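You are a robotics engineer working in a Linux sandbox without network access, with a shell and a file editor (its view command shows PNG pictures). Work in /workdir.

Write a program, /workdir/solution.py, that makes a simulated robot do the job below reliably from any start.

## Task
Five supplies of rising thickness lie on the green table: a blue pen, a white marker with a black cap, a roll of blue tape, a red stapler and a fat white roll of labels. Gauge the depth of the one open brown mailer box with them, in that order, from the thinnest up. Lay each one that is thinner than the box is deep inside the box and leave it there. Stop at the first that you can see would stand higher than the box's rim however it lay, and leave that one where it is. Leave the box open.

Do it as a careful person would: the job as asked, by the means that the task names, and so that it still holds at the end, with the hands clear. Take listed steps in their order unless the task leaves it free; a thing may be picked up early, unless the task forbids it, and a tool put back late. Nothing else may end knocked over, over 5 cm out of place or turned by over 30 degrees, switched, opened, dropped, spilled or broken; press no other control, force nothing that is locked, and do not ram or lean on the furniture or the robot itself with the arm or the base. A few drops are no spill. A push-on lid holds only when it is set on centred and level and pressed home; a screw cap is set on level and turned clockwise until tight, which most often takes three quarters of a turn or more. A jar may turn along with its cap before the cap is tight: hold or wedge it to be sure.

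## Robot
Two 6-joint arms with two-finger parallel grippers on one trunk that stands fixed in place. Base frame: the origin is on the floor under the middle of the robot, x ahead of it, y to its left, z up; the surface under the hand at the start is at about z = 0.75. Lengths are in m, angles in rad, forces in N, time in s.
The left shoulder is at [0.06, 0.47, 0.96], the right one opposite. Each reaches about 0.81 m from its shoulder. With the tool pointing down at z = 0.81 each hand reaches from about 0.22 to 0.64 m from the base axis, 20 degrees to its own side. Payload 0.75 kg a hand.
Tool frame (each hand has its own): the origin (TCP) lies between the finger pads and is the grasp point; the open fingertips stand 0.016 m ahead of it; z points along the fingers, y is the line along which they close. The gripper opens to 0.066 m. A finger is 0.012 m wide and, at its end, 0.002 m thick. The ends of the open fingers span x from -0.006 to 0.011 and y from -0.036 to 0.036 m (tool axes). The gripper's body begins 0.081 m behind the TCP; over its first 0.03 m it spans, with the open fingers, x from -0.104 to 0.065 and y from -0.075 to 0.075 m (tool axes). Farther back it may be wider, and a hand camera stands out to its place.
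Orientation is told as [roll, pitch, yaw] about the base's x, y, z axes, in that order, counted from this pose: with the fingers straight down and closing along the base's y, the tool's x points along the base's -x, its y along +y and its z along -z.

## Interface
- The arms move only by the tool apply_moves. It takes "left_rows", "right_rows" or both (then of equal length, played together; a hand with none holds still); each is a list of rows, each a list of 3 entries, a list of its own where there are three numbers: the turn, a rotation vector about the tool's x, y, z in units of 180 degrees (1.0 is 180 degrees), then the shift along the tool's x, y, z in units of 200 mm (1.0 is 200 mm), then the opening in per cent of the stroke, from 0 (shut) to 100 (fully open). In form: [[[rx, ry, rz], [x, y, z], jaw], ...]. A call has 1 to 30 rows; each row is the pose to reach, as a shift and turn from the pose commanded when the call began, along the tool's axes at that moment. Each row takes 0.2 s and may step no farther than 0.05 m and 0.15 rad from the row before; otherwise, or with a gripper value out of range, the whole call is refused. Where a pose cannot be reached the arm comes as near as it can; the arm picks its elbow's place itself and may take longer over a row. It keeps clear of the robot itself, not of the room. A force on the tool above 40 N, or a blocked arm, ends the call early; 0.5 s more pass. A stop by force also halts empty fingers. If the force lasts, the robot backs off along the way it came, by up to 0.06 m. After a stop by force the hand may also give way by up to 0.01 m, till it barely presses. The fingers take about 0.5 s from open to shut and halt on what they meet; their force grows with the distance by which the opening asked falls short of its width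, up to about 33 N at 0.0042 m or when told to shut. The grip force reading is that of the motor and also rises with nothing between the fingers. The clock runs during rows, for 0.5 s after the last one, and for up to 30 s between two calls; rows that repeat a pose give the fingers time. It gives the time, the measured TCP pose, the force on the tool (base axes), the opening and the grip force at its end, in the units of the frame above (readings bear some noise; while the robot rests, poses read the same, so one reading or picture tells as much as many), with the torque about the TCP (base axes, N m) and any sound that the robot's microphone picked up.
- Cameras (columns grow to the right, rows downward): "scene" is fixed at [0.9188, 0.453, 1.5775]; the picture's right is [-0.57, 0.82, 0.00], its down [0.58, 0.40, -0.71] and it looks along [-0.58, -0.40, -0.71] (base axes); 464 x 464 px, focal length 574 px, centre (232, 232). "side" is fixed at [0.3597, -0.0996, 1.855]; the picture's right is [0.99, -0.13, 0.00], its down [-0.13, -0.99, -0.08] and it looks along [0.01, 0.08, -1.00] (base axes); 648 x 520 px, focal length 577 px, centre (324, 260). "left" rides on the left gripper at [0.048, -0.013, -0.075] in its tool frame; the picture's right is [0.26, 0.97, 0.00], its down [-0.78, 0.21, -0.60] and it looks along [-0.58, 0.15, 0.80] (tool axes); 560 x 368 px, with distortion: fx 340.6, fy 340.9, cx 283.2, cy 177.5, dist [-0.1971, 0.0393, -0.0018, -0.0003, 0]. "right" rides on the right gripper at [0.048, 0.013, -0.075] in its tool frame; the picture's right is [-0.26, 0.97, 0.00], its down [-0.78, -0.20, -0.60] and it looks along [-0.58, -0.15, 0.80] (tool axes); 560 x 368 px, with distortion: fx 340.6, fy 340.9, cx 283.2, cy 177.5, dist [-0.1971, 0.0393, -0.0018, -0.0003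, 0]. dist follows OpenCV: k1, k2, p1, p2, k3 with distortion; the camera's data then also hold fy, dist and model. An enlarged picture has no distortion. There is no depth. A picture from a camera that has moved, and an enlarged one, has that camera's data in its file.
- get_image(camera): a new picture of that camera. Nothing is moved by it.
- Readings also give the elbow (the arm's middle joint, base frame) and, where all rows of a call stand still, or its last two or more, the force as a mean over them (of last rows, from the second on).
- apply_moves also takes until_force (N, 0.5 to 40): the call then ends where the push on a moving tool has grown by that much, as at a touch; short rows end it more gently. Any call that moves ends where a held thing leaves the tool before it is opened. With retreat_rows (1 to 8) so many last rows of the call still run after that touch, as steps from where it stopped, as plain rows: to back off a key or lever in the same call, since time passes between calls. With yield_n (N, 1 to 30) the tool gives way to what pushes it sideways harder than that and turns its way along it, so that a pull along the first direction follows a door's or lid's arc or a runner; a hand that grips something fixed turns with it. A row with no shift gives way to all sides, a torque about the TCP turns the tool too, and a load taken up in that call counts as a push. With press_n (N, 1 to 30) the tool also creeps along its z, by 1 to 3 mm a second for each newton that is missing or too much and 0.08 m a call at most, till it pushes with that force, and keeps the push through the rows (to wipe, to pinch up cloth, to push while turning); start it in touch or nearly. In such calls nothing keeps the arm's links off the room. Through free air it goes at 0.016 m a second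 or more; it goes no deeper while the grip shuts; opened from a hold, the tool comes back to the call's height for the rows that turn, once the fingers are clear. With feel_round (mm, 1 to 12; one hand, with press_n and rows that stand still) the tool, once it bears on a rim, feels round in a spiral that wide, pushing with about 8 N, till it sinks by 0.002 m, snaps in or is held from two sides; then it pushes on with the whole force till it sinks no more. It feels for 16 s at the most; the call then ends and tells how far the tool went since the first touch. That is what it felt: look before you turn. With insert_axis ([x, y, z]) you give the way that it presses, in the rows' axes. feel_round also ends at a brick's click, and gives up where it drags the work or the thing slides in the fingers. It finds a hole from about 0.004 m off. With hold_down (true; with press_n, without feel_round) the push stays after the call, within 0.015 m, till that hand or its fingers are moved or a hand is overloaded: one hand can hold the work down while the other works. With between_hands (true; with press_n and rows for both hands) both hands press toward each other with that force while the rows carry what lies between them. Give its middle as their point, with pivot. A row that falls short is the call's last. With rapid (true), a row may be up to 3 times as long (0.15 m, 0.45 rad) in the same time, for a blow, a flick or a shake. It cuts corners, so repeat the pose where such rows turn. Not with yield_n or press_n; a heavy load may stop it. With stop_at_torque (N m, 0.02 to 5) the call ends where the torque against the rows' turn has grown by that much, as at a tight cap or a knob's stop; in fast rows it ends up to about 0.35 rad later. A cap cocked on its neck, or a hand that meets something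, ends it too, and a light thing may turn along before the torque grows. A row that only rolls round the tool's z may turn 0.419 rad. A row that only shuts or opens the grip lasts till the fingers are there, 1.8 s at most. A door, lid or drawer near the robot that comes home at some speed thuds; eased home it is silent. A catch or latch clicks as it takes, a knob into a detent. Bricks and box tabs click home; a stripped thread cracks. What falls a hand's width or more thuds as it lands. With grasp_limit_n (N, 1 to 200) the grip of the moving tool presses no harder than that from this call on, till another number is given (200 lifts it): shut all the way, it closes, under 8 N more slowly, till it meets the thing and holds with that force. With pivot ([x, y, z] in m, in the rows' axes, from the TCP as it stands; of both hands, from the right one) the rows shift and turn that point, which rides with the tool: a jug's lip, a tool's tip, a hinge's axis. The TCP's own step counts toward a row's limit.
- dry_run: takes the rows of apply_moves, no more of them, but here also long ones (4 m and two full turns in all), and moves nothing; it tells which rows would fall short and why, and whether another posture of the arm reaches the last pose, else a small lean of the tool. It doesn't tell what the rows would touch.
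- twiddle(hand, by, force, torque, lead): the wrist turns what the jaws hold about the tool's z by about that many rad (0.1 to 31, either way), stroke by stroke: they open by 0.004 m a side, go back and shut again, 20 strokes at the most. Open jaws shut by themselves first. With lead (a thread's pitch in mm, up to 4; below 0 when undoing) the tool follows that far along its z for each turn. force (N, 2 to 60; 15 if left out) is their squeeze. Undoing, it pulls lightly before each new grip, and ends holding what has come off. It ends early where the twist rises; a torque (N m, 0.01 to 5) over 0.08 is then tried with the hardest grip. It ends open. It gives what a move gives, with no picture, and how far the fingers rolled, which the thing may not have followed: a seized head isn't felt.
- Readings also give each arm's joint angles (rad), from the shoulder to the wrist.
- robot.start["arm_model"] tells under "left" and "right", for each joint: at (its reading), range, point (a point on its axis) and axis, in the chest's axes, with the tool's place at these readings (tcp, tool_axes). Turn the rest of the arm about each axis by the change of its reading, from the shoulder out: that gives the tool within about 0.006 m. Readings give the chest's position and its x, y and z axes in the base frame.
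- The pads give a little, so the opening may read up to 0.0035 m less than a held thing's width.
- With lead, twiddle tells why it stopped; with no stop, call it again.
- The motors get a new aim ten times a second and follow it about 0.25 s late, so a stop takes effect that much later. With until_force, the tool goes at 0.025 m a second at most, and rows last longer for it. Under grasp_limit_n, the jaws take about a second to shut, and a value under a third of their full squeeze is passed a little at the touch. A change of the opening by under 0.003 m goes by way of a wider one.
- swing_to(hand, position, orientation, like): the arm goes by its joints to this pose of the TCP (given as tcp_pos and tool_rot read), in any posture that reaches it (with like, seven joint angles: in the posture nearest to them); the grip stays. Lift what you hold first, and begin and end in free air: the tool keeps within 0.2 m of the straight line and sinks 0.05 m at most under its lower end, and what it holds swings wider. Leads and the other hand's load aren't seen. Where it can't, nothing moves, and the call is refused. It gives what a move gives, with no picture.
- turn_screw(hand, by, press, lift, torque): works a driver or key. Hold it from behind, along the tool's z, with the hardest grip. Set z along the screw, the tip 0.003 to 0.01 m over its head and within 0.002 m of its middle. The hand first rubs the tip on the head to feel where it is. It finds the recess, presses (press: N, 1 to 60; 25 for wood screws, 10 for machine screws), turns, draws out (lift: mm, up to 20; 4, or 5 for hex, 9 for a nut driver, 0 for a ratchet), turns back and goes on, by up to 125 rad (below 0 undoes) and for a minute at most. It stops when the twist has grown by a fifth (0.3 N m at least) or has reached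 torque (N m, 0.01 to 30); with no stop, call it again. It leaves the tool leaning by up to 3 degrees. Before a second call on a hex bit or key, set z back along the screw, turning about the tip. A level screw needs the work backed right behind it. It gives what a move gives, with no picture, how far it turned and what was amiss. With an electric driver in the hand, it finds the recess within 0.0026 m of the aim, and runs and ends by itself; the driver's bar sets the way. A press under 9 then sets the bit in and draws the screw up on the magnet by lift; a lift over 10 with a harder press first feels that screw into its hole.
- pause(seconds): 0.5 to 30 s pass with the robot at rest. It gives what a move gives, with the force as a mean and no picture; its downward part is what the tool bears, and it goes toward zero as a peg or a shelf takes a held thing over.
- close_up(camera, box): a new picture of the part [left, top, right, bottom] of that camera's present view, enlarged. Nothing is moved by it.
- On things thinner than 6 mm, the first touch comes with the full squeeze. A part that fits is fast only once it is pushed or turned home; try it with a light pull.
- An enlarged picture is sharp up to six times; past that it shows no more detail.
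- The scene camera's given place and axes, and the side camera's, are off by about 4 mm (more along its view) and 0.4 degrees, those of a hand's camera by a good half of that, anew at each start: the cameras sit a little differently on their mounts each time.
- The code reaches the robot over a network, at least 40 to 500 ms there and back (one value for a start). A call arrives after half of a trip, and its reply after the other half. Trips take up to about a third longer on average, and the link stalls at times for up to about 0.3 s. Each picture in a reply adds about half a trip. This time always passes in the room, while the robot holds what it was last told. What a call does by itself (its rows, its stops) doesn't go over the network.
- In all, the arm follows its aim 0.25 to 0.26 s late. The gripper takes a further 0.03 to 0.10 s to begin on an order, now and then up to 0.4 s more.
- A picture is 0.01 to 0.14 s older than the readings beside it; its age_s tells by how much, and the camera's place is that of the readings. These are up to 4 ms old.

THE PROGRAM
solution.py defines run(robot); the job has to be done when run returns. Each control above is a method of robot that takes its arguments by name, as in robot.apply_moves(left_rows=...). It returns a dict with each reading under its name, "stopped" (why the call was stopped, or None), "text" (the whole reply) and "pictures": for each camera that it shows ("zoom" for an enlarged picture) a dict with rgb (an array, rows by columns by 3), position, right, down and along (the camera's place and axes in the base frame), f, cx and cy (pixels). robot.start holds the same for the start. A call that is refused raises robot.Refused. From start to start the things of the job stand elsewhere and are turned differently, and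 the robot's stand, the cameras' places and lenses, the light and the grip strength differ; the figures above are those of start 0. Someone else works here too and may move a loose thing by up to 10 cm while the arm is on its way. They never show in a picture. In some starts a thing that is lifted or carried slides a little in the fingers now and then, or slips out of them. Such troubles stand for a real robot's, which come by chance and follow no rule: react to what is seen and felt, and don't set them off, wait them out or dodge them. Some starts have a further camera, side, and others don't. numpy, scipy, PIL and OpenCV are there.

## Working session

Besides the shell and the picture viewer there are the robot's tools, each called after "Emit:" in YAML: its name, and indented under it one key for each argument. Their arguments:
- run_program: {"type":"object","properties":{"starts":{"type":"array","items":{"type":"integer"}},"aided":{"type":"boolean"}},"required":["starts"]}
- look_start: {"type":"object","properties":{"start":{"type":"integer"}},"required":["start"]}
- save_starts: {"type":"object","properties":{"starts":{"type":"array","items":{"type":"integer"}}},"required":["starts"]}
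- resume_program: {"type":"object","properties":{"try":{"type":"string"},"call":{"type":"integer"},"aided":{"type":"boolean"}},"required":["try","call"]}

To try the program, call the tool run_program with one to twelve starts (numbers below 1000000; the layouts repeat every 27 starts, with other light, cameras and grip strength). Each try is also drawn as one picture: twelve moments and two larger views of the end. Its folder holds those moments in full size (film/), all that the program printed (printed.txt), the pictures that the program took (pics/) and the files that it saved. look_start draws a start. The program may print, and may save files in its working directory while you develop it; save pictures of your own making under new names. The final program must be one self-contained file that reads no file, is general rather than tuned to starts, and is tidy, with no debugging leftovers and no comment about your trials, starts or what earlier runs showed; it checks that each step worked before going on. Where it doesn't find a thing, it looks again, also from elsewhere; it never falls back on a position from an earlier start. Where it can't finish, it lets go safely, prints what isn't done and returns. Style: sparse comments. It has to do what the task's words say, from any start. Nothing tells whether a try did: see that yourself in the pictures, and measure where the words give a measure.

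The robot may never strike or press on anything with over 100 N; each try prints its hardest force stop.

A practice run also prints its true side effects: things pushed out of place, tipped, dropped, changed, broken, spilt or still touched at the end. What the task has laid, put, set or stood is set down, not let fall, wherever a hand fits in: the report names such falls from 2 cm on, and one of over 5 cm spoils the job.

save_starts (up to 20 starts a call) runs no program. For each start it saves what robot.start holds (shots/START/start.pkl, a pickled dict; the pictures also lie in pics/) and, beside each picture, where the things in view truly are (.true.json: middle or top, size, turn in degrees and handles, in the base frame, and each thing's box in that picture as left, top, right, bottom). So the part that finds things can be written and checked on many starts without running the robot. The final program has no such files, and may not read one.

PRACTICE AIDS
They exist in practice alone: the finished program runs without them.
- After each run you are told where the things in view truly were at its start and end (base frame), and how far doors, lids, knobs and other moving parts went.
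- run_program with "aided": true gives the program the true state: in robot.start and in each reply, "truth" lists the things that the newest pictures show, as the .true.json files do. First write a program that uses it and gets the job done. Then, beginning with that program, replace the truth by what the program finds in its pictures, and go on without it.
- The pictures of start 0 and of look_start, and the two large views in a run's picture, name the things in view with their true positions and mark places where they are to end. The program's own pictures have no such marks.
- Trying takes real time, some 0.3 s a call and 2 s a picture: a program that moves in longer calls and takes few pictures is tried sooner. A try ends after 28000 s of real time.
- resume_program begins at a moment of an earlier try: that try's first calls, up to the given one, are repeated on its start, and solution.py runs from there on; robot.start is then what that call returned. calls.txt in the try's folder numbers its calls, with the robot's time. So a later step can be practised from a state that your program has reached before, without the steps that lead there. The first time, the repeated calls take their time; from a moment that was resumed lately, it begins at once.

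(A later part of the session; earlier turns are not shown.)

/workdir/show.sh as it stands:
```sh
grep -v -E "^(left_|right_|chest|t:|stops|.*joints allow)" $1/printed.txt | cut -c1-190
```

Emit:
run_program:
  starts: [3,9,17]
  aided: true

```text
start 3: the program ran to its end; ended at 400 s after 232 calls; force stops 0; side effects: stapler tipped; bag blue was pushed out of place; mailer lid was changed; picture: runs/008_start3/film.png
truly, at the start (base frame, m): pen middle [0.329, 0.115, 0.755], turned -45.0 degrees; mailer box top [0.67, -0.006, 0.753], turned 89.0 degrees; marker pen middle [0.408, -0.096, 0.759], turned 179.0 degrees; masking tape middle [0.37, 0.3, 0.762], turned 114.0 degrees; stapler middle [0.304, -0.224, 0.766], turned -15.0 degrees; mailer box lid middle [0.463, -0.001, 0.97], turned to 112.2 degrees (shut 0.0, open 112.0); front flap middle [0.395, 0.0, 1.148], turned to 90.0 degrees (shut 0.0, open 90.0); dust flap middle [0.491, -0.169, 0.981], turned to 0.0 degrees (shut 0.0, open 60.0); stapler arm middle [0.305, -0.224, 0.791], turned to -0.0 degrees (shut 0.0, open 9.0); dust flap middle [0.498, 0.165, 0.981], turned to 0.0 degrees (shut 0.0, open 60.0); label roll middle [0.37, -0.369, 0.803], turned -90.0 degrees; mailer box middle [0.669, -0.006, 0.792], turned 89.0 degrees
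truly, at the end (base frame, m): pen middle [0.683, -0.069, 0.757], turned 68.0 degrees; mailer box top [0.667, -0.008, 0.753], turned 86.0 degrees; marker pen middle [0.595, -0.062, 0.761], turned -111.0 degrees; masking tape middle [0.647, 0.081, 0.765], turned -164.0 degrees; stapler middle [0.48, -0.342, 0.769], turned -99.0 degrees; front flap middle [0.178, 0.022, 0.863], turned to 94.7 degrees (shut 0.0, open 90.0); dust flap middle [0.363, -0.153, 0.878], turned to -5.5 degrees (shut 0.0, open 60.0); dust flap middle [0.383, 0.178, 0.878], turned to 1.9 degrees (shut 0.0, open 60.0); label roll middle [0.371, -0.351, 0.803], turned -89.0 degrees; mailer box lid middle [0.368, 0.011, 0.845], turned to 175.0 degrees (shut 0.0, open 112.0)
truly, parts that move: mailer box lid turns from 0 (shut) to 112 (open) degrees: 112.2 at the start, 112.2 to 175 on the way, 175 at the end; front flap turns from 0 (shut) to 90 (open) degrees: 90 at the start, 0 to 98 on the way, 94.7 at the end; dust flap turns from 0 (shut) to 60 (open) degrees: 0 at the start, 0 to 0 on the way, 0 at the end; stapler arm turns from 0 (shut) to 9 (open) degrees: -0 at the start, -0 to -0 on the way, -0 at the end; dust flap turns from 0 (shut) to 60 (open) degrees: 0 at the start, 0 to 0 on the way, 0 at the end; dust flap turns from 0 (shut) to 60 (open) degrees: -17.9 at the start, -17.9 to -17.9 on the way, -17.9 at the end; dust flap turns from 0 (shut) to 60 (open) degrees: 0.1 at the start, 0.1 to 0.1 on the way, 0.1 at the end; dust flap turns from 0 (shut) to 60 (open) degrees: -19.7 at the start, -19.7 to -19.7 on the way, -19.7 at the end
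-0.9  9. ] [12.0, 6.6, 5.8] -0.0 2.2
   lower 0.005 pos [ 1.5 -1.1  8.3] [5.3, 1.8, 8.6] 2.8 4.4
   lower 0.002 pos [ 1.7 -1.6  7.6] [-6.0, -3.8, 11.0] 5.2 6.7
   relaxed [ 0.7 -1.2  5.2] [-12.0, -5.6, -4.0]
touched True width 0.0074 32.8
TROUBLE missed
go right min room 0.037 len 957
     truth mailer box [0.667, -0.008, 0.753] 86.0 None None None
     truth stapler [0.493, -0.344, 0.769] -108.0 91 [0.749, 0.788] None
     truth mailer box lid [0.368, 0.011, 0.845] None None None 175.0
== stapler [-0.689 -0.19  -0.822  0.247  0.001 -0.61   0.    -0.081  0.036 -0.599 -0.171 -0.1   -0.004]
go right min room 0.037 len 942
hover err [0.4 1.5 1.4]
     truth mailer box [0.667, -0.008, 0.753] 86.0 None None None
     truth stapler [0.493, -0.344, 0.769] -108.0 91 [0.749, 0.788] None
     truth mailer box lid [0.368, 0.011, 0.845] None None None 175.0
   lower 0.014 pos [ 0.5 -0.5 12.6] [5.6, 3.2, 5.2] 0.0 0.0
   lower 0.011 pos [ 0.  -0.6 10. ] [0.3, 0.3, 5.3] 0.1 0.4
   lower 0.008 pos [ 0.4 -0.7  9.5] [1.5, 1.7, 7.2] 2.0 2.7
   lower 0.005 pos [ 0.1 -0.9  7.9] [-14.3, -7.6, 8.8] 3.5 3.9
   relaxed [ 0.4 -1.   7.8] [4.5, 2.1, -1.8]
touched True width 0.0073 33.2
TROUBLE missed
go right min room 0.037 len 942
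     truth mailer box [0.667, -0.008, 0.753] 86.0 None None None
     truth stapler [0.49, -0.344, 0.769] -106.0 91 [0.749, 0.788] None
     truth mailer box lid [0.368, 0.011, 0.845] None None None 175.0
== stapler [-0.689 -0.19  -0.822  0.247  0.001 -0.61   0.    -0.081  0.036 -0.599 -0.171 -0.1   -0.004]
go right min room 0.037 len 924
hover err [-0.4  1.3 -1.4]
     truth mailer box [0.667, -0.008, 0.753] 86.0 None None None
     truth stapler [0.49, -0.344, 0.769] -106.0 91 [0.749, 0.788] None
     truth mailer box lid [0.368, 0.011, 0.845] None None None 175.0
   lower 0.014 pos [ 0.8  0.3 14.1] [5.5, 3.6, 4.9] 0.0 0.0
   lower 0.011 pos [-0.4 -0.1 11.4] [5.1, 3.8, 5.1] 0.2 0.3
   lower 0.008 pos [-0.5 -1.8  8.4] [-10.3, -3.4, 6.7] 1.7 0.1
   lower 0.005 pos [ 0.8 -1.5  6. ] [-17.5, -10.0, 5.2] 0.1 0.6
   lower 0.002 pos [ 0.3 -1.   3.3] [-15.0, -8.4, 5.8] 0.6 0.9
   lower -0.001 pos [ 0.8 -0.8  2.9] [-22.1, -12.3, 9.3] 4.1 3.5
   relaxed [ 0.9 -0.7  2.9] [-0.2, -0.6, 0.6]
touched True width 0.0076 33.2
TROUBLE missed
go right min room 0.037 len 924
     truth mailer box [0.667, -0.008, 0.753] 86.0 None None None
     truth stapler [0.48, -0.342, 0.769] -99.0 91 [0.749, 0.788] None
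     truth mailer box lid [0.368, 0.011, 0.845] None None None 175.0

start 9: the program ran to its end; ended at 482 s after 301 calls; force stops 1, the hardest at 42 N; side effects: mailer tipped; mailer was pushed out of place; bag navy was pushed out of place; mailer lid was changed; mailer flap is still touched; picture: runs/008_start9/film.png
truly, at the start (base frame, m): pen middle [0.313, 0.076, 0.755], turned 15.0 degrees; mailer box top [0.685, -0.004, 0.753], turned 95.0 degrees; marker pen middle [0.406, -0.085, 0.759], turned 168.0 degrees; masking tape middle [0.297, 0.353, 0.762], turned -91.0 degrees; stapler middle [0.247, -0.288, 0.766], turned -47.0 degrees; front flap middle [0.4, -0.031, 1.144], turned to 87.2 degrees (shut 0.0, open 90.0); dust flap middle [0.489, 0.146, 0.98], turned to 0.0 degrees (shut 0.0, open 60.0); dust flap middle [0.52, -0.187, 0.98], turned to 0.2 degrees (shut 0.0, open 60.0); mailer box lid middle [0.473, -0.024, 0.968], turned to 114.4 degrees (shut 0.0, open 112.0); stapler arm middle [0.248, -0.289, 0.791], turned to -0.0 degrees (shut 0.0, open 9.0); label roll middle [0.353, -0.45, 0.803], turned -90.0 degrees
truly, at the end (base frame, m): pen middle [0.489, 0.231, 0.757], turned -56.0 degrees; mailer box top [0.597, 0.217, 0.903], turned 127.0 degrees; marker pen middle [0.409, -0.128, 0.76], turned 172.0 degrees; masking tape middle [0.656, -0.119, 0.762], turned -35.0 degrees; stapler middle [0.622, 0.285, 0.774], turned 87.0 degrees; dust flap middle [0.313, 0.221, 0.793], turned to 13.6 degrees (shut 0.0, open 60.0); front flap middle [0.29, -0.016, 0.809], turned to 17.6 degrees (shut 0.0, open 90.0); mailer box lid middle [0.415, 0.079, 0.761], turned to 86.5 degrees (shut 0.0, open 112.0);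 label roll middle [0.353, -0.45, 0.803], turned -90.0 degrees
truly, parts that move: front flap turns from 0 (shut) to 90 (open) degrees: 87.2 at the start, 2.7 to 87.2 on the way, 17.6 at the end; dust flap turns from 0 (shut) to 60 (open) degrees: 0 at the start, 0 to 0 on the way, 0 at the end; dust flap turns from 0 (shut) to 60 (open) degrees: 0.2 at the start, 0.2 to 0.2 on the way, 0.2 at the end; mailer box lid turns from 0 (shut) to 112 (open) degrees: 114.4 at the start, 74.2 to 175 on the way, 86.5 at the end; stapler arm turns from 0 (shut) to 9 (open) degrees: -0 at the start, -0 to 0.6 on the way, -0 at the end; dust flap turns from 0 (shut) to 60 (open) degrees: 0 at the start, 0 to 55.9 on the way, 13.6 at the end; front flap turns from 0 (shut) to 90 (open) degrees: 0 at the start, 0 to 0 on the way, 0 at the end; front flap turns from 0 (shut) to 90 (open) degrees: 87.2 at the start, 87.2 to 87.2 on the way, 87.2 at the end
4.9 34.2] [-8.1, 10.9, 24.6] 1.7 4.7
   lower 0.002 pos [-7.  15.4 34.1] [-10.0, 11.3, 27.0] 4.0 6.3
   relaxed [-7.5 15.9 36.4] [-2.6, -8.2, 4.6]
touched True 0.0351
     truth mailer box [0.63, 0.258, 0.92] 123.0 None None None
     truth stapler [0.412, 0.053, 0.786] -169.0 3 [0.769, 0.804] None
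     truth mailer box lid [0.459, 0.136, 0.76] None None None 83.4
     truth mailer box [0.632, 0.248, 0.917] 123.0 None None None
     truth stapler [0.413, 0.05, 0.781] -171.0 2 [0.764, 0.798] None
     truth mailer box lid [0.459, 0.128, 0.761] None None None 82.4
== stapler [ 0.857 -0.878  0.782 -0.934  0.003  0.491  0.     0.06  -0.031 -0.623  0.065 -0.014 -0.005]
go right min room 0.014 len 681
go left min room 0.037 len 594
hover err [-0.8 -0.2 -0.8]
     truth mailer box [0.632, 0.248, 0.917] 123.0 None None None
     truth stapler [0.413, 0.05, 0.781] -171.0 2 [0.764, 0.798] None
     truth mailer box lid [0.459, 0.128, 0.761] None None None 82.4
   lower 0.014 pos [ 1.6 -1.8 13.6] [-4.2, 3.3, 5.3] 0.0 0.0
   lower 0.011 pos [0.2 0.1 9.3] [1.1, -2.0, 3.8] -1.5 -1.3
   lower 0.008 pos [-0.8  1.5  5.6] [1.7, -2.7, 4.5] -0.0 -1.3
   lower 0.005 pos [-0.2  0.8  3.3] [-8.8, 11.9, 7.6] 3.1 0.0
   lower 0.002 pos [ 1.3 -0.4  3.1] [-9.0, 14.9, 9.4] 4.9 2.8
   relaxed [ 1.6 -0.8  3.1] [-0.7, 0.6, 1.3]
touched True width 0.0373 28.8
lifted 0.0373 [-2.6  0.  -7.4]
planned rest [0.624 0.279 0.753] 87 fall 0.005 clear [0.00946015]
go left min room 0.026 len 1080
over 0.0372 [ 0.5  4.1 -0.6]
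   lower 0.014 pos [ 0.8  0.9 12.3] [-18.1, 3.2, 4.9] 0.0 0.0
   lower 0.011 pos [1.8 0.4 9.7] [10.9, -0.2, 5.7] 0.8 0.4
   lower 0.008 pos [1.5 0.7 8.5] [-14.0, 1.2, 7.3] 2.0 2.0
   lower 0.005 pos [1.5 0.7 8.1] [11.5, 0.8, 7.8] 2.1 4.4
   lower 0.002 pos [2.  0.8 8. ] [1.9, 2.2, 10.3] 4.6 7.3
   relaxed [2.  1.  8.2] [26.0, -2.7, -1.0]
touched True 0.0374
     truth mailer box [0.597, 0.217, 0.903] 127.0 None None None
     truth stapler [0.623, 0.286, 0.772] 87.0 5 [0.749, 0.794] None
     truth mailer box lid [0.415, 0.079, 0.761] None None None 86.5
     truth mailer box [0.597, 0.217, 0.903] 127.0 None None None
     truth stapler [0.622, 0.285, 0.774] 87.0 6 [0.75, 0.798] None
     truth mailer box lid [0.415, 0.079, 0.761] None None None 86.5
go left min room 0.025 len 1221
     truth mailer box [0.597, 0.217, 0.903] 127.0 None None None
     truth stapler [0.622, 0.285, 0.774] 87.0 6 [0.75, 0.798] None
     truth mailer box lid [0.415, 0.079, 0.761] None None None 86.5

start 17: the program ran to its end; ended at 395 s after 229 calls; force stops 0; side effects: mailer was pushed out of place; mailer lid was changed; picture: runs/008_start17/film.png
truly, at the start (base frame, m): pen middle [0.383, 0.106, 0.755], turned -101.0 degrees; mailer box top [0.648, 0.047, 0.753], turned 89.0 degrees; marker pen middle [0.225, -0.128, 0.759], turned -115.0 degrees; masking tape middle [0.341, 0.32, 0.762], turned -142.0 degrees; stapler middle [0.341, -0.263, 0.766], turned 124.0 degrees; front flap middle [0.373, 0.05, 1.148], turned to 89.2 degrees (shut 0.0, open 90.0); dust flap middle [0.474, 0.216, 0.981], turned to 0.2 degrees (shut 0.0, open 60.0); mailer box lid middle [0.44, 0.05, 0.97], turned to 112.2 degrees (shut 0.0, open 112.0); dust flap middle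 [0.47, -0.118, 0.981], turned to 0.2 degrees (shut 0.0, open 60.0); stapler arm middle [0.34, -0.262, 0.791], turned to -0.0 degrees (shut 0.0, open 9.0)
truly, at the end (base frame, m): pen middle [0.573, 0.048, 0.761], turned 92.0 degrees; mailer box top [0.715, -0.021, 0.797], turned 92.0 degrees; marker pen middle [0.244, -0.196, 0.759], turned -113.0 degrees; masking tape middle [0.629, 0.025, 0.785], turned 127.0 degrees; stapler middle [0.642, -0.113, 0.791], turned -169.0 degrees; front flap middle [0.225, -0.036, 0.797], turned to 38.6 degrees (shut 0.0, open 90.0); dust flap middle [0.391, 0.141, 0.832], turned to 7.6 degrees (shut 0.0, open 60.0); dust flap middle [0.404, -0.219, 0.824], turned to 41.0 degrees (shut 0.0, open 60.0); label roll middle [0.315, -0.45, 0.803], turned -90.0 degrees; mailer box lid middle [0.401, -0.03, 0.799], turned to 174.5 degrees (shut 0.0, open 112.0)
truly, parts that move: front flap turns from 0 (shut) to 90 (open) degrees: 89.2 at the start, -0 to 89.2 on the way, 38.6 at the end; dust flap turns from 0 (shut) to 60 (open) degrees: 0.2 at the start, 0.2 to 0.3 on the way, 0.3 at the end; mailer box lid turns from 0 (shut) to 112 (open) degrees: 112.2 at the start, 112.2 to 175 on the way, 174.5 at the end; dust flap turns from 0 (shut) to 60 (open) degrees: 0.2 at the start, 0.2 to 0.3 on the way, 0.3 at the end; stapler arm turns from 0 (shut) to 9 (open) degrees: -0 at the start, -0 to 9 on the way, -0 at the end; front flap turns from 0 (shut) to 90 (open) degrees: 88.8 at the start, 88.8 to 88.8 on the way, 88.8 at the end; front flap turns from 0 (shut) to 90 (open) degrees: 0 at the start, 0 to 2.3 on the way, 2.3 at the end; dust flap turns from 0 (shut) to 60 (open) degrees: 0.3 at the start, 0.3 to 0.3 on the way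, 0.3 at the end
 0.034, 0.796] 124.0 17 [0.762, 0.83] None
     truth mailer box lid [0.367, -0.014, 0.799] None None None 175.0
     truth mailer box [0.68, -0.012, 0.796] 90.0 None None None
     truth masking tape [0.635, 0.034, 0.796] 124.0 16 [0.762, 0.83] None
     truth mailer box lid [0.367, -0.014, 0.799] None None None 175.0
     truth mailer box [0.68, -0.012, 0.796] 90.0 None None None
     truth stapler [0.341, -0.263, 0.766] 124.0 0 [0.75, 0.782] None
     truth mailer box lid [0.367, -0.014, 0.799] None None None 175.0
== stapler [-0.651 -0.137 -0.519  0.062  0.     0.576  0.    -0.106  0.076  1.827  0.    -0.     0.008]
go left min room -0.011 len 987
go right min room 0.039 len 474
hover err [0.5 2.6 3. ]
     truth mailer box [0.681, -0.011, 0.796] 90.0 None None None
     truth stapler [0.341, -0.263, 0.766] 124.0 0 [0.75, 0.782] None
     truth mailer box lid [0.368, -0.014, 0.799] None None None 175.0
   lower 0.014 pos [ 2.4  0.9 17.6] [-0.1, 1.1, 9.3] 0.0 0.0
   lower 0.011 pos [ 2.5  0.5 15. ] [2.0, 0.9, 10.6] 1.3 0.4
   lower 0.008 pos [ 2.6  0.9 14.3] [2.4, 0.1, 13.3] 3.4 2.5
   lower 0.005 pos [ 2.7  1.5 13.3] [2.6, 1.5, 20.9] 11.0 4.5
   relaxed [ 2.8  2.3 14.4] [-2.7, -2.9, 1.6]
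touched True width 0.0362 32.7
lifted 0.0361 [-0.3  2.2 -1.3]
planned rest [ 0.639 -0.109  0.753] -165 fall 0.008 clear [-0.01807348]
go right min room -0.016 len 864
over 0.0354 [-1.3  4.2  0.7]
   lower 0.014 pos [ 2.   3.6 25.1] [6.9, 6.6, 8.8] 0.0 0.0
   lower 0.011 pos [ 0.7  2.7 21.8] [11.4, 9.6, 8.4] -0.4 -0.3
   lower 0.008 pos [ 0.5  1.7 18.2] [13.4, 11.5, 6.6] -2.0 -0.8
   lower 0.005 pos [-0.5  1.1 15. ] [-0.5, 1.3, 8.2] -0.2 -0.8
   lower 0.002 pos [ 0.1  1.  12.9] [-3.2, 0.0, 6.6] -1.7 0.4
   lower -0.001 pos [ 0.7  0.  11.3] [-4.1, -3.0, 12.1] 3.9 1.5
   relaxed [ 0.5  0.3 11.8] [-10.6, -6.0, -0.8]
touched True 0.035
     truth mailer box [0.715, -0.021, 0.797] 92.0 None None None
     truth stapler [0.642, -0.113, 0.791] -169.0 17 [0.754, 0.829] None
     truth mailer box lid [0.401, -0.03, 0.799] None None None 174.5
     truth mailer box [0.715, -0.021, 0.797] 92.0 None None None
     truth stapler [0.642, -0.113, 0.791] -169.0 17 [0.753, 0.829] None
     truth mailer box lid [0.401, -0.03, 0.799] None None None 174.5
go right min room 0.008 len 972
     truth mailer box [0.715, -0.021, 0.797] 92.0 None None None
     truth stapler [0.642, -0.113, 0.791] -169.0 17 [0.753, 0.829] None
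     truth mailer box lid [0.401, -0.03, 0.799] None None None 174.5
```

```bash
cd /workdir && for s in 3 9 17; do echo "#### $s"; sh show.sh runs/008_start$s | awk '{print} /None None None 1(2|3|4|5|6|7)[0-9]/{c++} c>=1{exit}' | tail -70 | cut -c1-140; done
```

```text
#### 3
     truth mailer box [0.67, -0.006, 0.753] 89.0 None None None
     truth mailer box lid [0.463, -0.001, 0.97] None None None 112.2
     truth pen [0.362, 0.119, 0.754] 96.0 36 [0.747, 0.762] None
     truth mailer box [0.67, -0.006, 0.753] 89.0 None None None
     truth mailer box lid [0.463, -0.001, 0.97] None None None 112.2
== pen [-0.676 -0.116 -0.989  0.    -0.044 -0.698  0.    -0.131  0.024 -0.249  0.227 -0.442 -0.016]
go left min room 0.026 len 678
go right min room 0.036 len 771
hover err [ 1.3 -0.7  0.4]
     truth pen [0.362, 0.119, 0.754] 96.0 36 [0.747, 0.762] None
     truth mailer box [0.67, -0.006, 0.753] 89.0 None None None
     truth mailer box lid [0.463, -0.001, 0.97] None None None 112.2
   lower 0.014 pos [ 2.4  0.5 16.6] [-10.4, -15.1, 7.4] 0.0 0.0
   lower 0.011 pos [ 2.8  1.2 16.5] [0.0, -2.5, 8.4] 1.0 2.9
   lower 0.008 pos [ 3.3  1.1 16.3] [10.1, 6.5, 11.2] 3.3 4.3
   lower 0.005 pos [ 3.6  0.6 16.3] [9.2, 1.3, 15.8] 7.9 7.3
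   relaxed [ 3.4  0.4 16.6] [-7.7, -9.8, 1.9]
touched True width 0.0105 33.3
lifted 0.0105 [-0.3  0.4 -4.1]
planned rest [ 0.691 -0.073  0.753] 69 fall 0.014 clear [0.00015389]
go right min room 0.006 len 870
over 0.0105 [-1.9 -1.  -6. ]
   lower 0.014 pos [ 0.   0.  10.4] [-22.5, -12.3, 3.8] 0.0 0.0
   lower 0.011 pos [ 1.2  0.6 11.6] [-3.9, -2.8, 6.6] 2.8 4.2
   lower 0.008 pos [1.  0.5 8.9] [27.9, 14.2, 8.0] 4.2 4.5
   relaxed [ 0.2  1.2 10.5] [-5.6, -2.0, 0.2]
touched True 0.0105
     truth pen [0.688, -0.065, 0.78] 70.0 39 [0.758, 0.801] None
     truth mailer box [0.67, -0.006, 0.753] 89.0 None None None
     truth mailer box lid [0.458, -0.001, 0.968] None None None 114.2
     truth pen [0.687, -0.067, 0.757] 70.0 36 [0.75, 0.765] None
     truth mailer box [0.67, -0.006, 0.753] 88.0 None None None
     truth mailer box lid [0.456, 0.0, 0.968] None None None 114.9
     truth mailer box [0.67, -0.006, 0.753] 88.0 None None None
     truth marker pen [0.408, -0.096, 0.759] 179.0 0 [0.75, 0.768] None
     truth mailer box lid [0.456, 0.0, 0.968] None None None 114.9
== marker [-0.068 -0.55  -0.221  0.     0.02   0.6    0.    -0.114  0.082 -3.446 -0.21  -0.05  -0.015]
go right min room 0.007 len 960
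hover err [ 1.1 -1.1  0.3]
     truth mailer box [0.67, -0.006, 0.753] 88.0 None None None
     truth marker pen [0.408, -0.096, 0.759] 179.0 0 [0.75, 0.768] None
     truth mailer box lid [0.454, 0.0, 0.967] None None None 115.5
   lower 0.014 pos [ 0.3  1.5 15.3] [-1.7, -1.3, 6.6] 0.0 0.0
   lower 0.011 pos [ 0.3  2.  12. ] [2.3, 4.5, 4.7] -1.9 -0.3
   lower 0.008 pos [-1.   0.2  7.5] [0.6, 1.5, 5.5] -0.2 -1.6
   lower 0.005 pos [-1.2 -1.4  2.9] [-5.9, -6.4, 6.5] 1.0 -3.1
   lower 0.002 pos [0.7 1.3 1.3] [-8.2, -11.5, 6.4] 0.4 -1.0
   lower -0.001 pos [1.9 2.9 0.5] [-1.5, 0.5, 6.2] -0.2 2.0
   lower -0.004 pos [ 0.2 -1.  -3.9] [2.2, 4.7, 4.6] -1.7 -0.2
   lower -0.007 pos [-0.  -1.4 -5.6] [-5.7, -11.4, 10.1] 3.9 1.3
   lower -0.01 pos [-0.   0.1 -5.7] [-11.9, -17.4, 14.8] 8.6 4.2
   relaxed [ 0.3  0.5 -5.3] [0.7, 0.4, -2.1]
touched True width 0.0169 33.4
lifted 0.0169 [-0.5  0.7 -2.6]
planned rest [ 0.597 -0.073  0.753] -109 fall 0.014 clear [0.00066502]
go right min room 0.008 len 1239
over 0.0168 [-2.9 -0.7 -4.8]
   lower 0.014 pos [ 0.7  1.1 16.9] [10.2, 4.5, 8.3] 0.0 0.0
   lower 0.011 pos [ 0.1 -0.6 11.7] [10.2, 5.1, 6.8] -1.5 -2.2
   lower 0.008 pos [ 0.1 -0.5 10.2] [9.2, 4.1, 7.4] -0.2 0.4
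   lower 0.005 pos [ 0.4 -0.4  6.9] [6.8, 1.9, 7.3] -0.1 -0.3
   lower 0.002 pos [-0.5 -1.2  0.9] [-9.7, -6.5, 6.1] -1.2 -3.2
   lower -0.001 pos [-0.  -0.3 -1.3] [-29.4, -18.3, 5.2] -2.1 -2.2
   lower -0.004 pos [ 0.6  0.6 -3. ] [-29.1, -18.8, 6.0] -1.0 -0.3
   lower -0.007 pos [ -0.7  -0.  -12.3] [22.1, 10.4, 5.4] -1.4 -6.3
   relaxed [ -0.6   0.5 -11.6] [-7.1, -3.5, 0.6]
touched False 0.0168
     truth mailer box [0.668, -0.007, 0.753] 88.0 None None None
     truth marker pen [0.595, -0.063, 0.762] -110.0 59 [0.748, 0.776] None
     truth mailer box lid [0.368, 0.005, 0.845] None None None 175.0
#### 9
== pen [ 0.87   0.288 -0.288  0.    -0.031 -0.785  0.     0.131  0.027 -2.767  0.226  0.361  0.   ]
relay [ 0.818  0.    -0.813  0.     0.     0.     0.     0.169  0.374 -0.672  0.     0.     0.   ] 0.001179149450032564
go left min room 0.04 len 588
hover err [ 0.5 -0.4  0.7]
     truth pen [0.313, 0.076, 0.755] 15.0 0 [0.75, 0.76] None
     truth mailer box [0.685, -0.004, 0.753] 95.0 None None None
     truth mailer box lid [0.473, -0.024, 0.968] None None None 114.4
   lower 0.014 pos [ 0.6 -0.8 14. ] [2.3, -3.5, 5.4] 0.0 0.0
   lower 0.011 pos [ 0.4 -0.3 10.5] [2.0, -2.4, 5.3] -0.1 -0.5
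   lower 0.008 pos [0.2 0.1 7. ] [0.9, -1.5, 5.0] -0.3 -0.7
   lower 0.005 pos [-0.1 -0.   4.7] [1.9, -2.2, 4.7] -0.6 0.2
   lower 0.002 pos [-0.1 -0.1  3.3] [2.5, -2.8, 9.6] 4.4 1.7
   relaxed [-0.  -0.   3.5] [-2.5, 3.9, -1.1]
touched True width 0.0087 28.3
lifted 0.0087 [ 1.4 -0.8  0.3]
planned rest [0.529 0.374 0.75 ] -39 fall 0.0 clear [0.005]
go left min room 0.039 len 540
over 0.009 [ 2.2 -3.3 -1.3]
   lower 0.014 pos [ 2.6 -1.9 19.2] [3.8, -2.7, 11.6] 0.0 0.0
   lower 0.011 pos [ 2.6 -1.9 17.6] [6.9, -3.9, 12.6] 1.0 1.4
   lower 0.008 pos [ 2.5 -1.5 16.8] [4.1, -2.0, 13.8] 1.7 2.9
   lower 0.005 pos [ 2.3 -1.4 14.7] [7.4, -3.2, 15.4] 2.8 3.1
   lower 0.002 pos [ 2.4 -0.9 13.3] [7.8, -4.2, 16.2] 3.6 4.7
   relaxed [ 2.2 -0.3 14.9] [-6.4, -0.9, 1.7]
touched True 0.009
     truth pen [0.525, 0.379, 0.765] -40.0 25 [0.745, 0.785] None
     truth mailer box [0.685, -0.004, 0.753] 95.0 None None None
     truth mailer box lid [0.473, -0.024, 0.968] None None None 114.4
     truth pen [0.497, 0.39, 0.766] -38.0 38 [0.744, 0.787] None
     truth mailer box [0.685, -0.004, 0.753] 95.0 None None None
     truth mailer box lid [0.473, -0.024, 0.968] None None None 114.4
== pen [ 0.87  -0.288 -0.288  0.    -0.043 -0.782  0.     0.131  0.024 -2.871  0.263  0.459 -0.002]
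go left min room 0.027 len 612
hover err [ 2.1  0.5 -3.3]
     truth pen [0.493, 0.394, 0.765] -36.0 64 [0.744, 0.786] None
     truth mailer box [0.685, -0.004, 0.753] 95.0 None None None
   lower 0.014 pos [ 1.4  0.8 16.2] [3.0, 0.9, 6.2] 0.0 0.0
   lower 0.011 pos [ 0.7  0.3 12.6] [3.8, 1.8, 6.4] 0.2 -0.6
   lower 0.008 pos [-0.6 -0.3  9.3] [-1.8, 1.2, 7.7] 1.4 -0.6
   lower 0.005 pos [-0.8 -1.2  5.8] [-7.3, -2.4, 8.2] 1.8 -0.8
   lower 0.002 pos [2.1 0.1 4.2] [-8.2, -2.3, 8.3] 1.2 0.7
   lower -0.001 pos [2.9 0.5 3.1] [-4.5, 0.1, 11.1] 3.4 2.5
   lower -0.004 pos [3.4 1.  2.7] [-4.2, 4.3, 15.2] 7.5 5.1
   relaxed [3.4 0.9 3.2] [-9.9, 4.5, 3.5]
touched True width 0.0086 28.9
lifted 0.0086 [ 0.3  0.6 -2.1]
planned rest [0.704 0.065 0.753] -63 fall 0.016 clear [-0.00318985]
go left min room 0.007 len 948
over 0.0086 [-1.4  1.2 -6.5]
   lower 0.014 pos [ 0.3  0.2 12.6] [-2.2, 2.4, 7.6] 0.0 0.0
   lower 0.011 pos [ 0.5  0.1 12.6] [-12.2, 8.1, 8.6] 1.0 3.0
   lower 0.008 pos [ 1.5 -0.6 12.7] [8.6, -3.4, 10.9] 2.8 4.6
   lower 0.005 pos [ 1.9 -0.6 11.3] [18.4, -10.2, 12.5] 4.4 6.2
   relaxed [ 2.3 -0.5 15.2] [-21.0, 12.4, 0.1]
touched True 0.0086
     truth pen [0.697, 0.076, 0.791] -65.0 133 [0.767, 0.814] None
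     truth mailer box [0.685, -0.006, 0.753] 95.0 None None None
     truth mailer box lid [0.47, -0.024, 0.966] None None None 116.0
     truth pen [0.671, 0.066, 0.757] -64.0 54 [0.749, 0.765] None
     truth mailer box [0.685, -0.005, 0.753] 95.0 None None None
     truth mailer box lid [0.464, -0.025, 0.964] None None None 118.4
     truth mailer box [0.685, -0.005, 0.753] 95.0 None None None
     truth marker pen [0.406, -0.085, 0.759] 168.0 0 [0.75, 0.768] None
     truth mailer box lid [0.464, -0.025, 0.964] None None None 118.4
== marker [ 0.816 -0.044  0.528  0.     0.034  0.368  0.     0.105  0.134  0.154 -0.069 -0.493 -0.008]
go left min room -0.015 len 489
hover err [-0.5 -0.5 -0.4]
     truth mailer box [0.675, -0.01, 0.804] 94.0 None None None
     truth marker pen [0.406, -0.085, 0.759] 168.0 0 [0.75, 0.768] None
     truth mailer box lid [0.363, -0.034, 0.791] None None None 175.0
#### 17
== pen [ 0.588  0.418 -0.205  0.    -0.009  0.418  0.     0.101  0.084  0.008  0.206  0.241 -0.014]
relay [-0.238  0.     0.37   0.     0.022  0.645  0.    -0.035  0.085  3.719  0.     0.     0.   ] 0.6770554739616046
go right min room 0.03 len 702
hover err [ 1.1 -0.1 -0.4]
     truth pen [0.383, 0.106, 0.755] -101.0 0 [0.75, 0.76] None
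     truth mailer box [0.648, 0.047, 0.753] 89.0 None None None
     truth mailer box lid [0.44, 0.05, 0.97] None None None 112.3
   lower 0.014 pos [ 1.   1.3 15.1] [-4.3, -7.8, 5.9] 0.0 0.0
   lower 0.011 pos [ 0.7  1.  10.5] [-0.3, -2.6, 5.1] -0.8 -1.6
   lower 0.008 pos [-0.7  0.3  6.7] [2.0, 2.7, 4.5] -1.0 -1.6
   lower 0.005 pos [-1.3 -0.7  2.7] [-3.1, -5.5, 5.6] 0.5 -1.8
   lower 0.002 pos [-0.4  1.1  1.2] [-10.1, -12.8, 6.6] 1.2 0.1
   lower -0.001 pos [0.2 1.7 0.6] [-7.2, -10.0, 7.5] 1.9 2.4
   lower -0.004 pos [0.8 2.3 0.5] [1.7, 1.0, 8.5] 2.8 5.1
   lower -0.007 pos [0.7 2.2 0.3] [4.0, 5.9, 11.5] 5.8 8.0
   relaxed [0.5 2.1 0.4] [-3.6, -5.8, -0.6]
touched True width 0.0084 33.0
lifted 0.0084 [-0.1 -1.3 -3.2]
planned rest [0.377 0.119 0.75 ] -147 fall 0.0 clear [0.00379509]
go right min room 0.03 len 420
over 0.0084 [-0.1  0.2 -1.2]
   lower 0.014 pos [ 1.6  0.6 13. ] [-4.6, -14.3, 5.7] 0.0 0.0
   lower 0.011 pos [ 1.7  1.2 10.5] [-0.5, -1.9, 4.3] -1.4 0.5
   lower 0.008 pos [ 0.9 -0.4  7. ] [2.2, 3.6, 4.7] -0.3 -0.2
   lower 0.005 pos [ 0.1 -1.1  3.9] [-2.9, -9.8, 7.3] 2.6 -0.1
   lower 0.002 pos [0.2 1.2 3.9] [-2.7, -9.4, 6.9] 2.2 2.9
   lower -0.001 pos [0.4 2.1 3.8] [-3.4, -11.5, 8.2] 3.5 5.8
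   lower -0.004 pos [0.5 2.4 3.6] [2.2, 8.8, 11.0] 6.3 8.6
   relaxed [0.6 2.5 3.8] [-3.1, -6.9, 0.6]
touched True 0.0084
     truth pen [0.383, 0.116, 0.755] -150.0 14 [0.748, 0.762] None
     truth mailer box [0.648, 0.047, 0.753] 89.0 None None None
     truth mailer box lid [0.44, 0.05, 0.97] None None None 112.3
     truth pen [0.382, 0.117, 0.755] -150.0 18 [0.748, 0.761] None
     truth mailer box [0.648, 0.047, 0.753] 89.0 None None None
     truth mailer box lid [0.44, 0.05, 0.97] None None None 112.3
== pen [ 0.588 -0.418 -0.205  0.    -0.006  0.426  0.     0.1    0.081  0.009  0.209  0.227 -0.013]
go right min room 0.024 len 723
go left min room 0.039 len 600
hover err [-0.1 -1.8  0.3]
     truth pen [0.382, 0.117, 0.755] -150.0 18 [0.748, 0.761] None
     truth mailer box [0.648, 0.047, 0.753] 89.0 None None None
     truth mailer box lid [0.44, 0.05, 0.97] None None None 112.3
   lower 0.014 pos [ 0.3  0.3 14.3] [2.5, -4.0, 5.1] 0.0 0.0
   lower 0.011 pos [-0.2  0.8  9.7] [0.3, -2.2, 5.8] 0.7 -1.6
   lower 0.008 pos [-1.2  2.4  5.2] [-6.4, 10.2, 5.8] 0.4 -2.3
   lower 0.005 pos [ 1.6 -0.4  4.8] [-7.5, 11.9, 6.0] 0.2 1.1
   lower 0.002 pos [ 1.3 -0.5  2.2] [-4.6, 7.8, 4.6] -1.2 1.0
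   lower -0.001 pos [ 1.3 -1.7 -0.3] [2.8, -3.5, 5.2] -0.6 0.9
   lower -0.004 pos [ 0.7 -0.7 -1.7] [1.0, -2.0, 8.4] 2.9 2.3
   lower -0.007 pos [ 0.8 -0.8 -1.8] [1.4, -4.8, 11.7] 6.2 5.2
   relaxed [ 0.7 -0.8 -1.6] [-3.6, 8.1, 0.1]
touched True width 0.0084 33.4
lifted 0.0084 [-0.3 -1.  -0.7]
planned rest [0.556 0.116 0.753] 92 fall 0.014 clear [0.00421987]
go left min room 0.011 len 1167
over 0.0084 [-0.5  1.2 -5. ]
   lower 0.014 pos [-0.3  0.2  9.9] [-10.4, 3.8, 4.8] 0.0 0.0
   lower 0.011 pos [ 0.4 -0.2  6.4] [-28.9, 12.4, 4.5] -0.3 -0.5
   lower 0.008 pos [ 0.8 -0.7  6. ] [7.1, -2.1, 4.4] -0.2 2.4
   lower 0.005 pos [-0.6 -0.3  2.1] [-0.4, 2.0, 5.2] 0.7 1.2
   lower 0.002 pos [-1.  -0.1  0.4] [-22.8, 11.2, 6.1] 1.4 1.9
   lower -0.001 pos [ 2.3 -0.6 -1.7] [6.8, -0.8, 6.7] 1.9 2.2
   lower -0.004 pos [ 2.7  0.4 -3.8] [7.9, -2.1, 5.9] 0.9 2.6
   lower -0.0062 pos [ 1.4  1.5 -5.8] [25.1, -8.2, 4.3] -0.9 2.4
   relaxed [ 1.3  1.6 -6.1] [7.0, -4.2, -1.3]
touched False 0.0085
     truth pen [0.556, 0.115, 0.76] 87.0 41 [0.748, 0.772] None
     truth mailer box [0.647, 0.046, 0.753] 89.0 None None None
     truth mailer box lid [0.347, 0.049, 0.845] None None None 175.0
```

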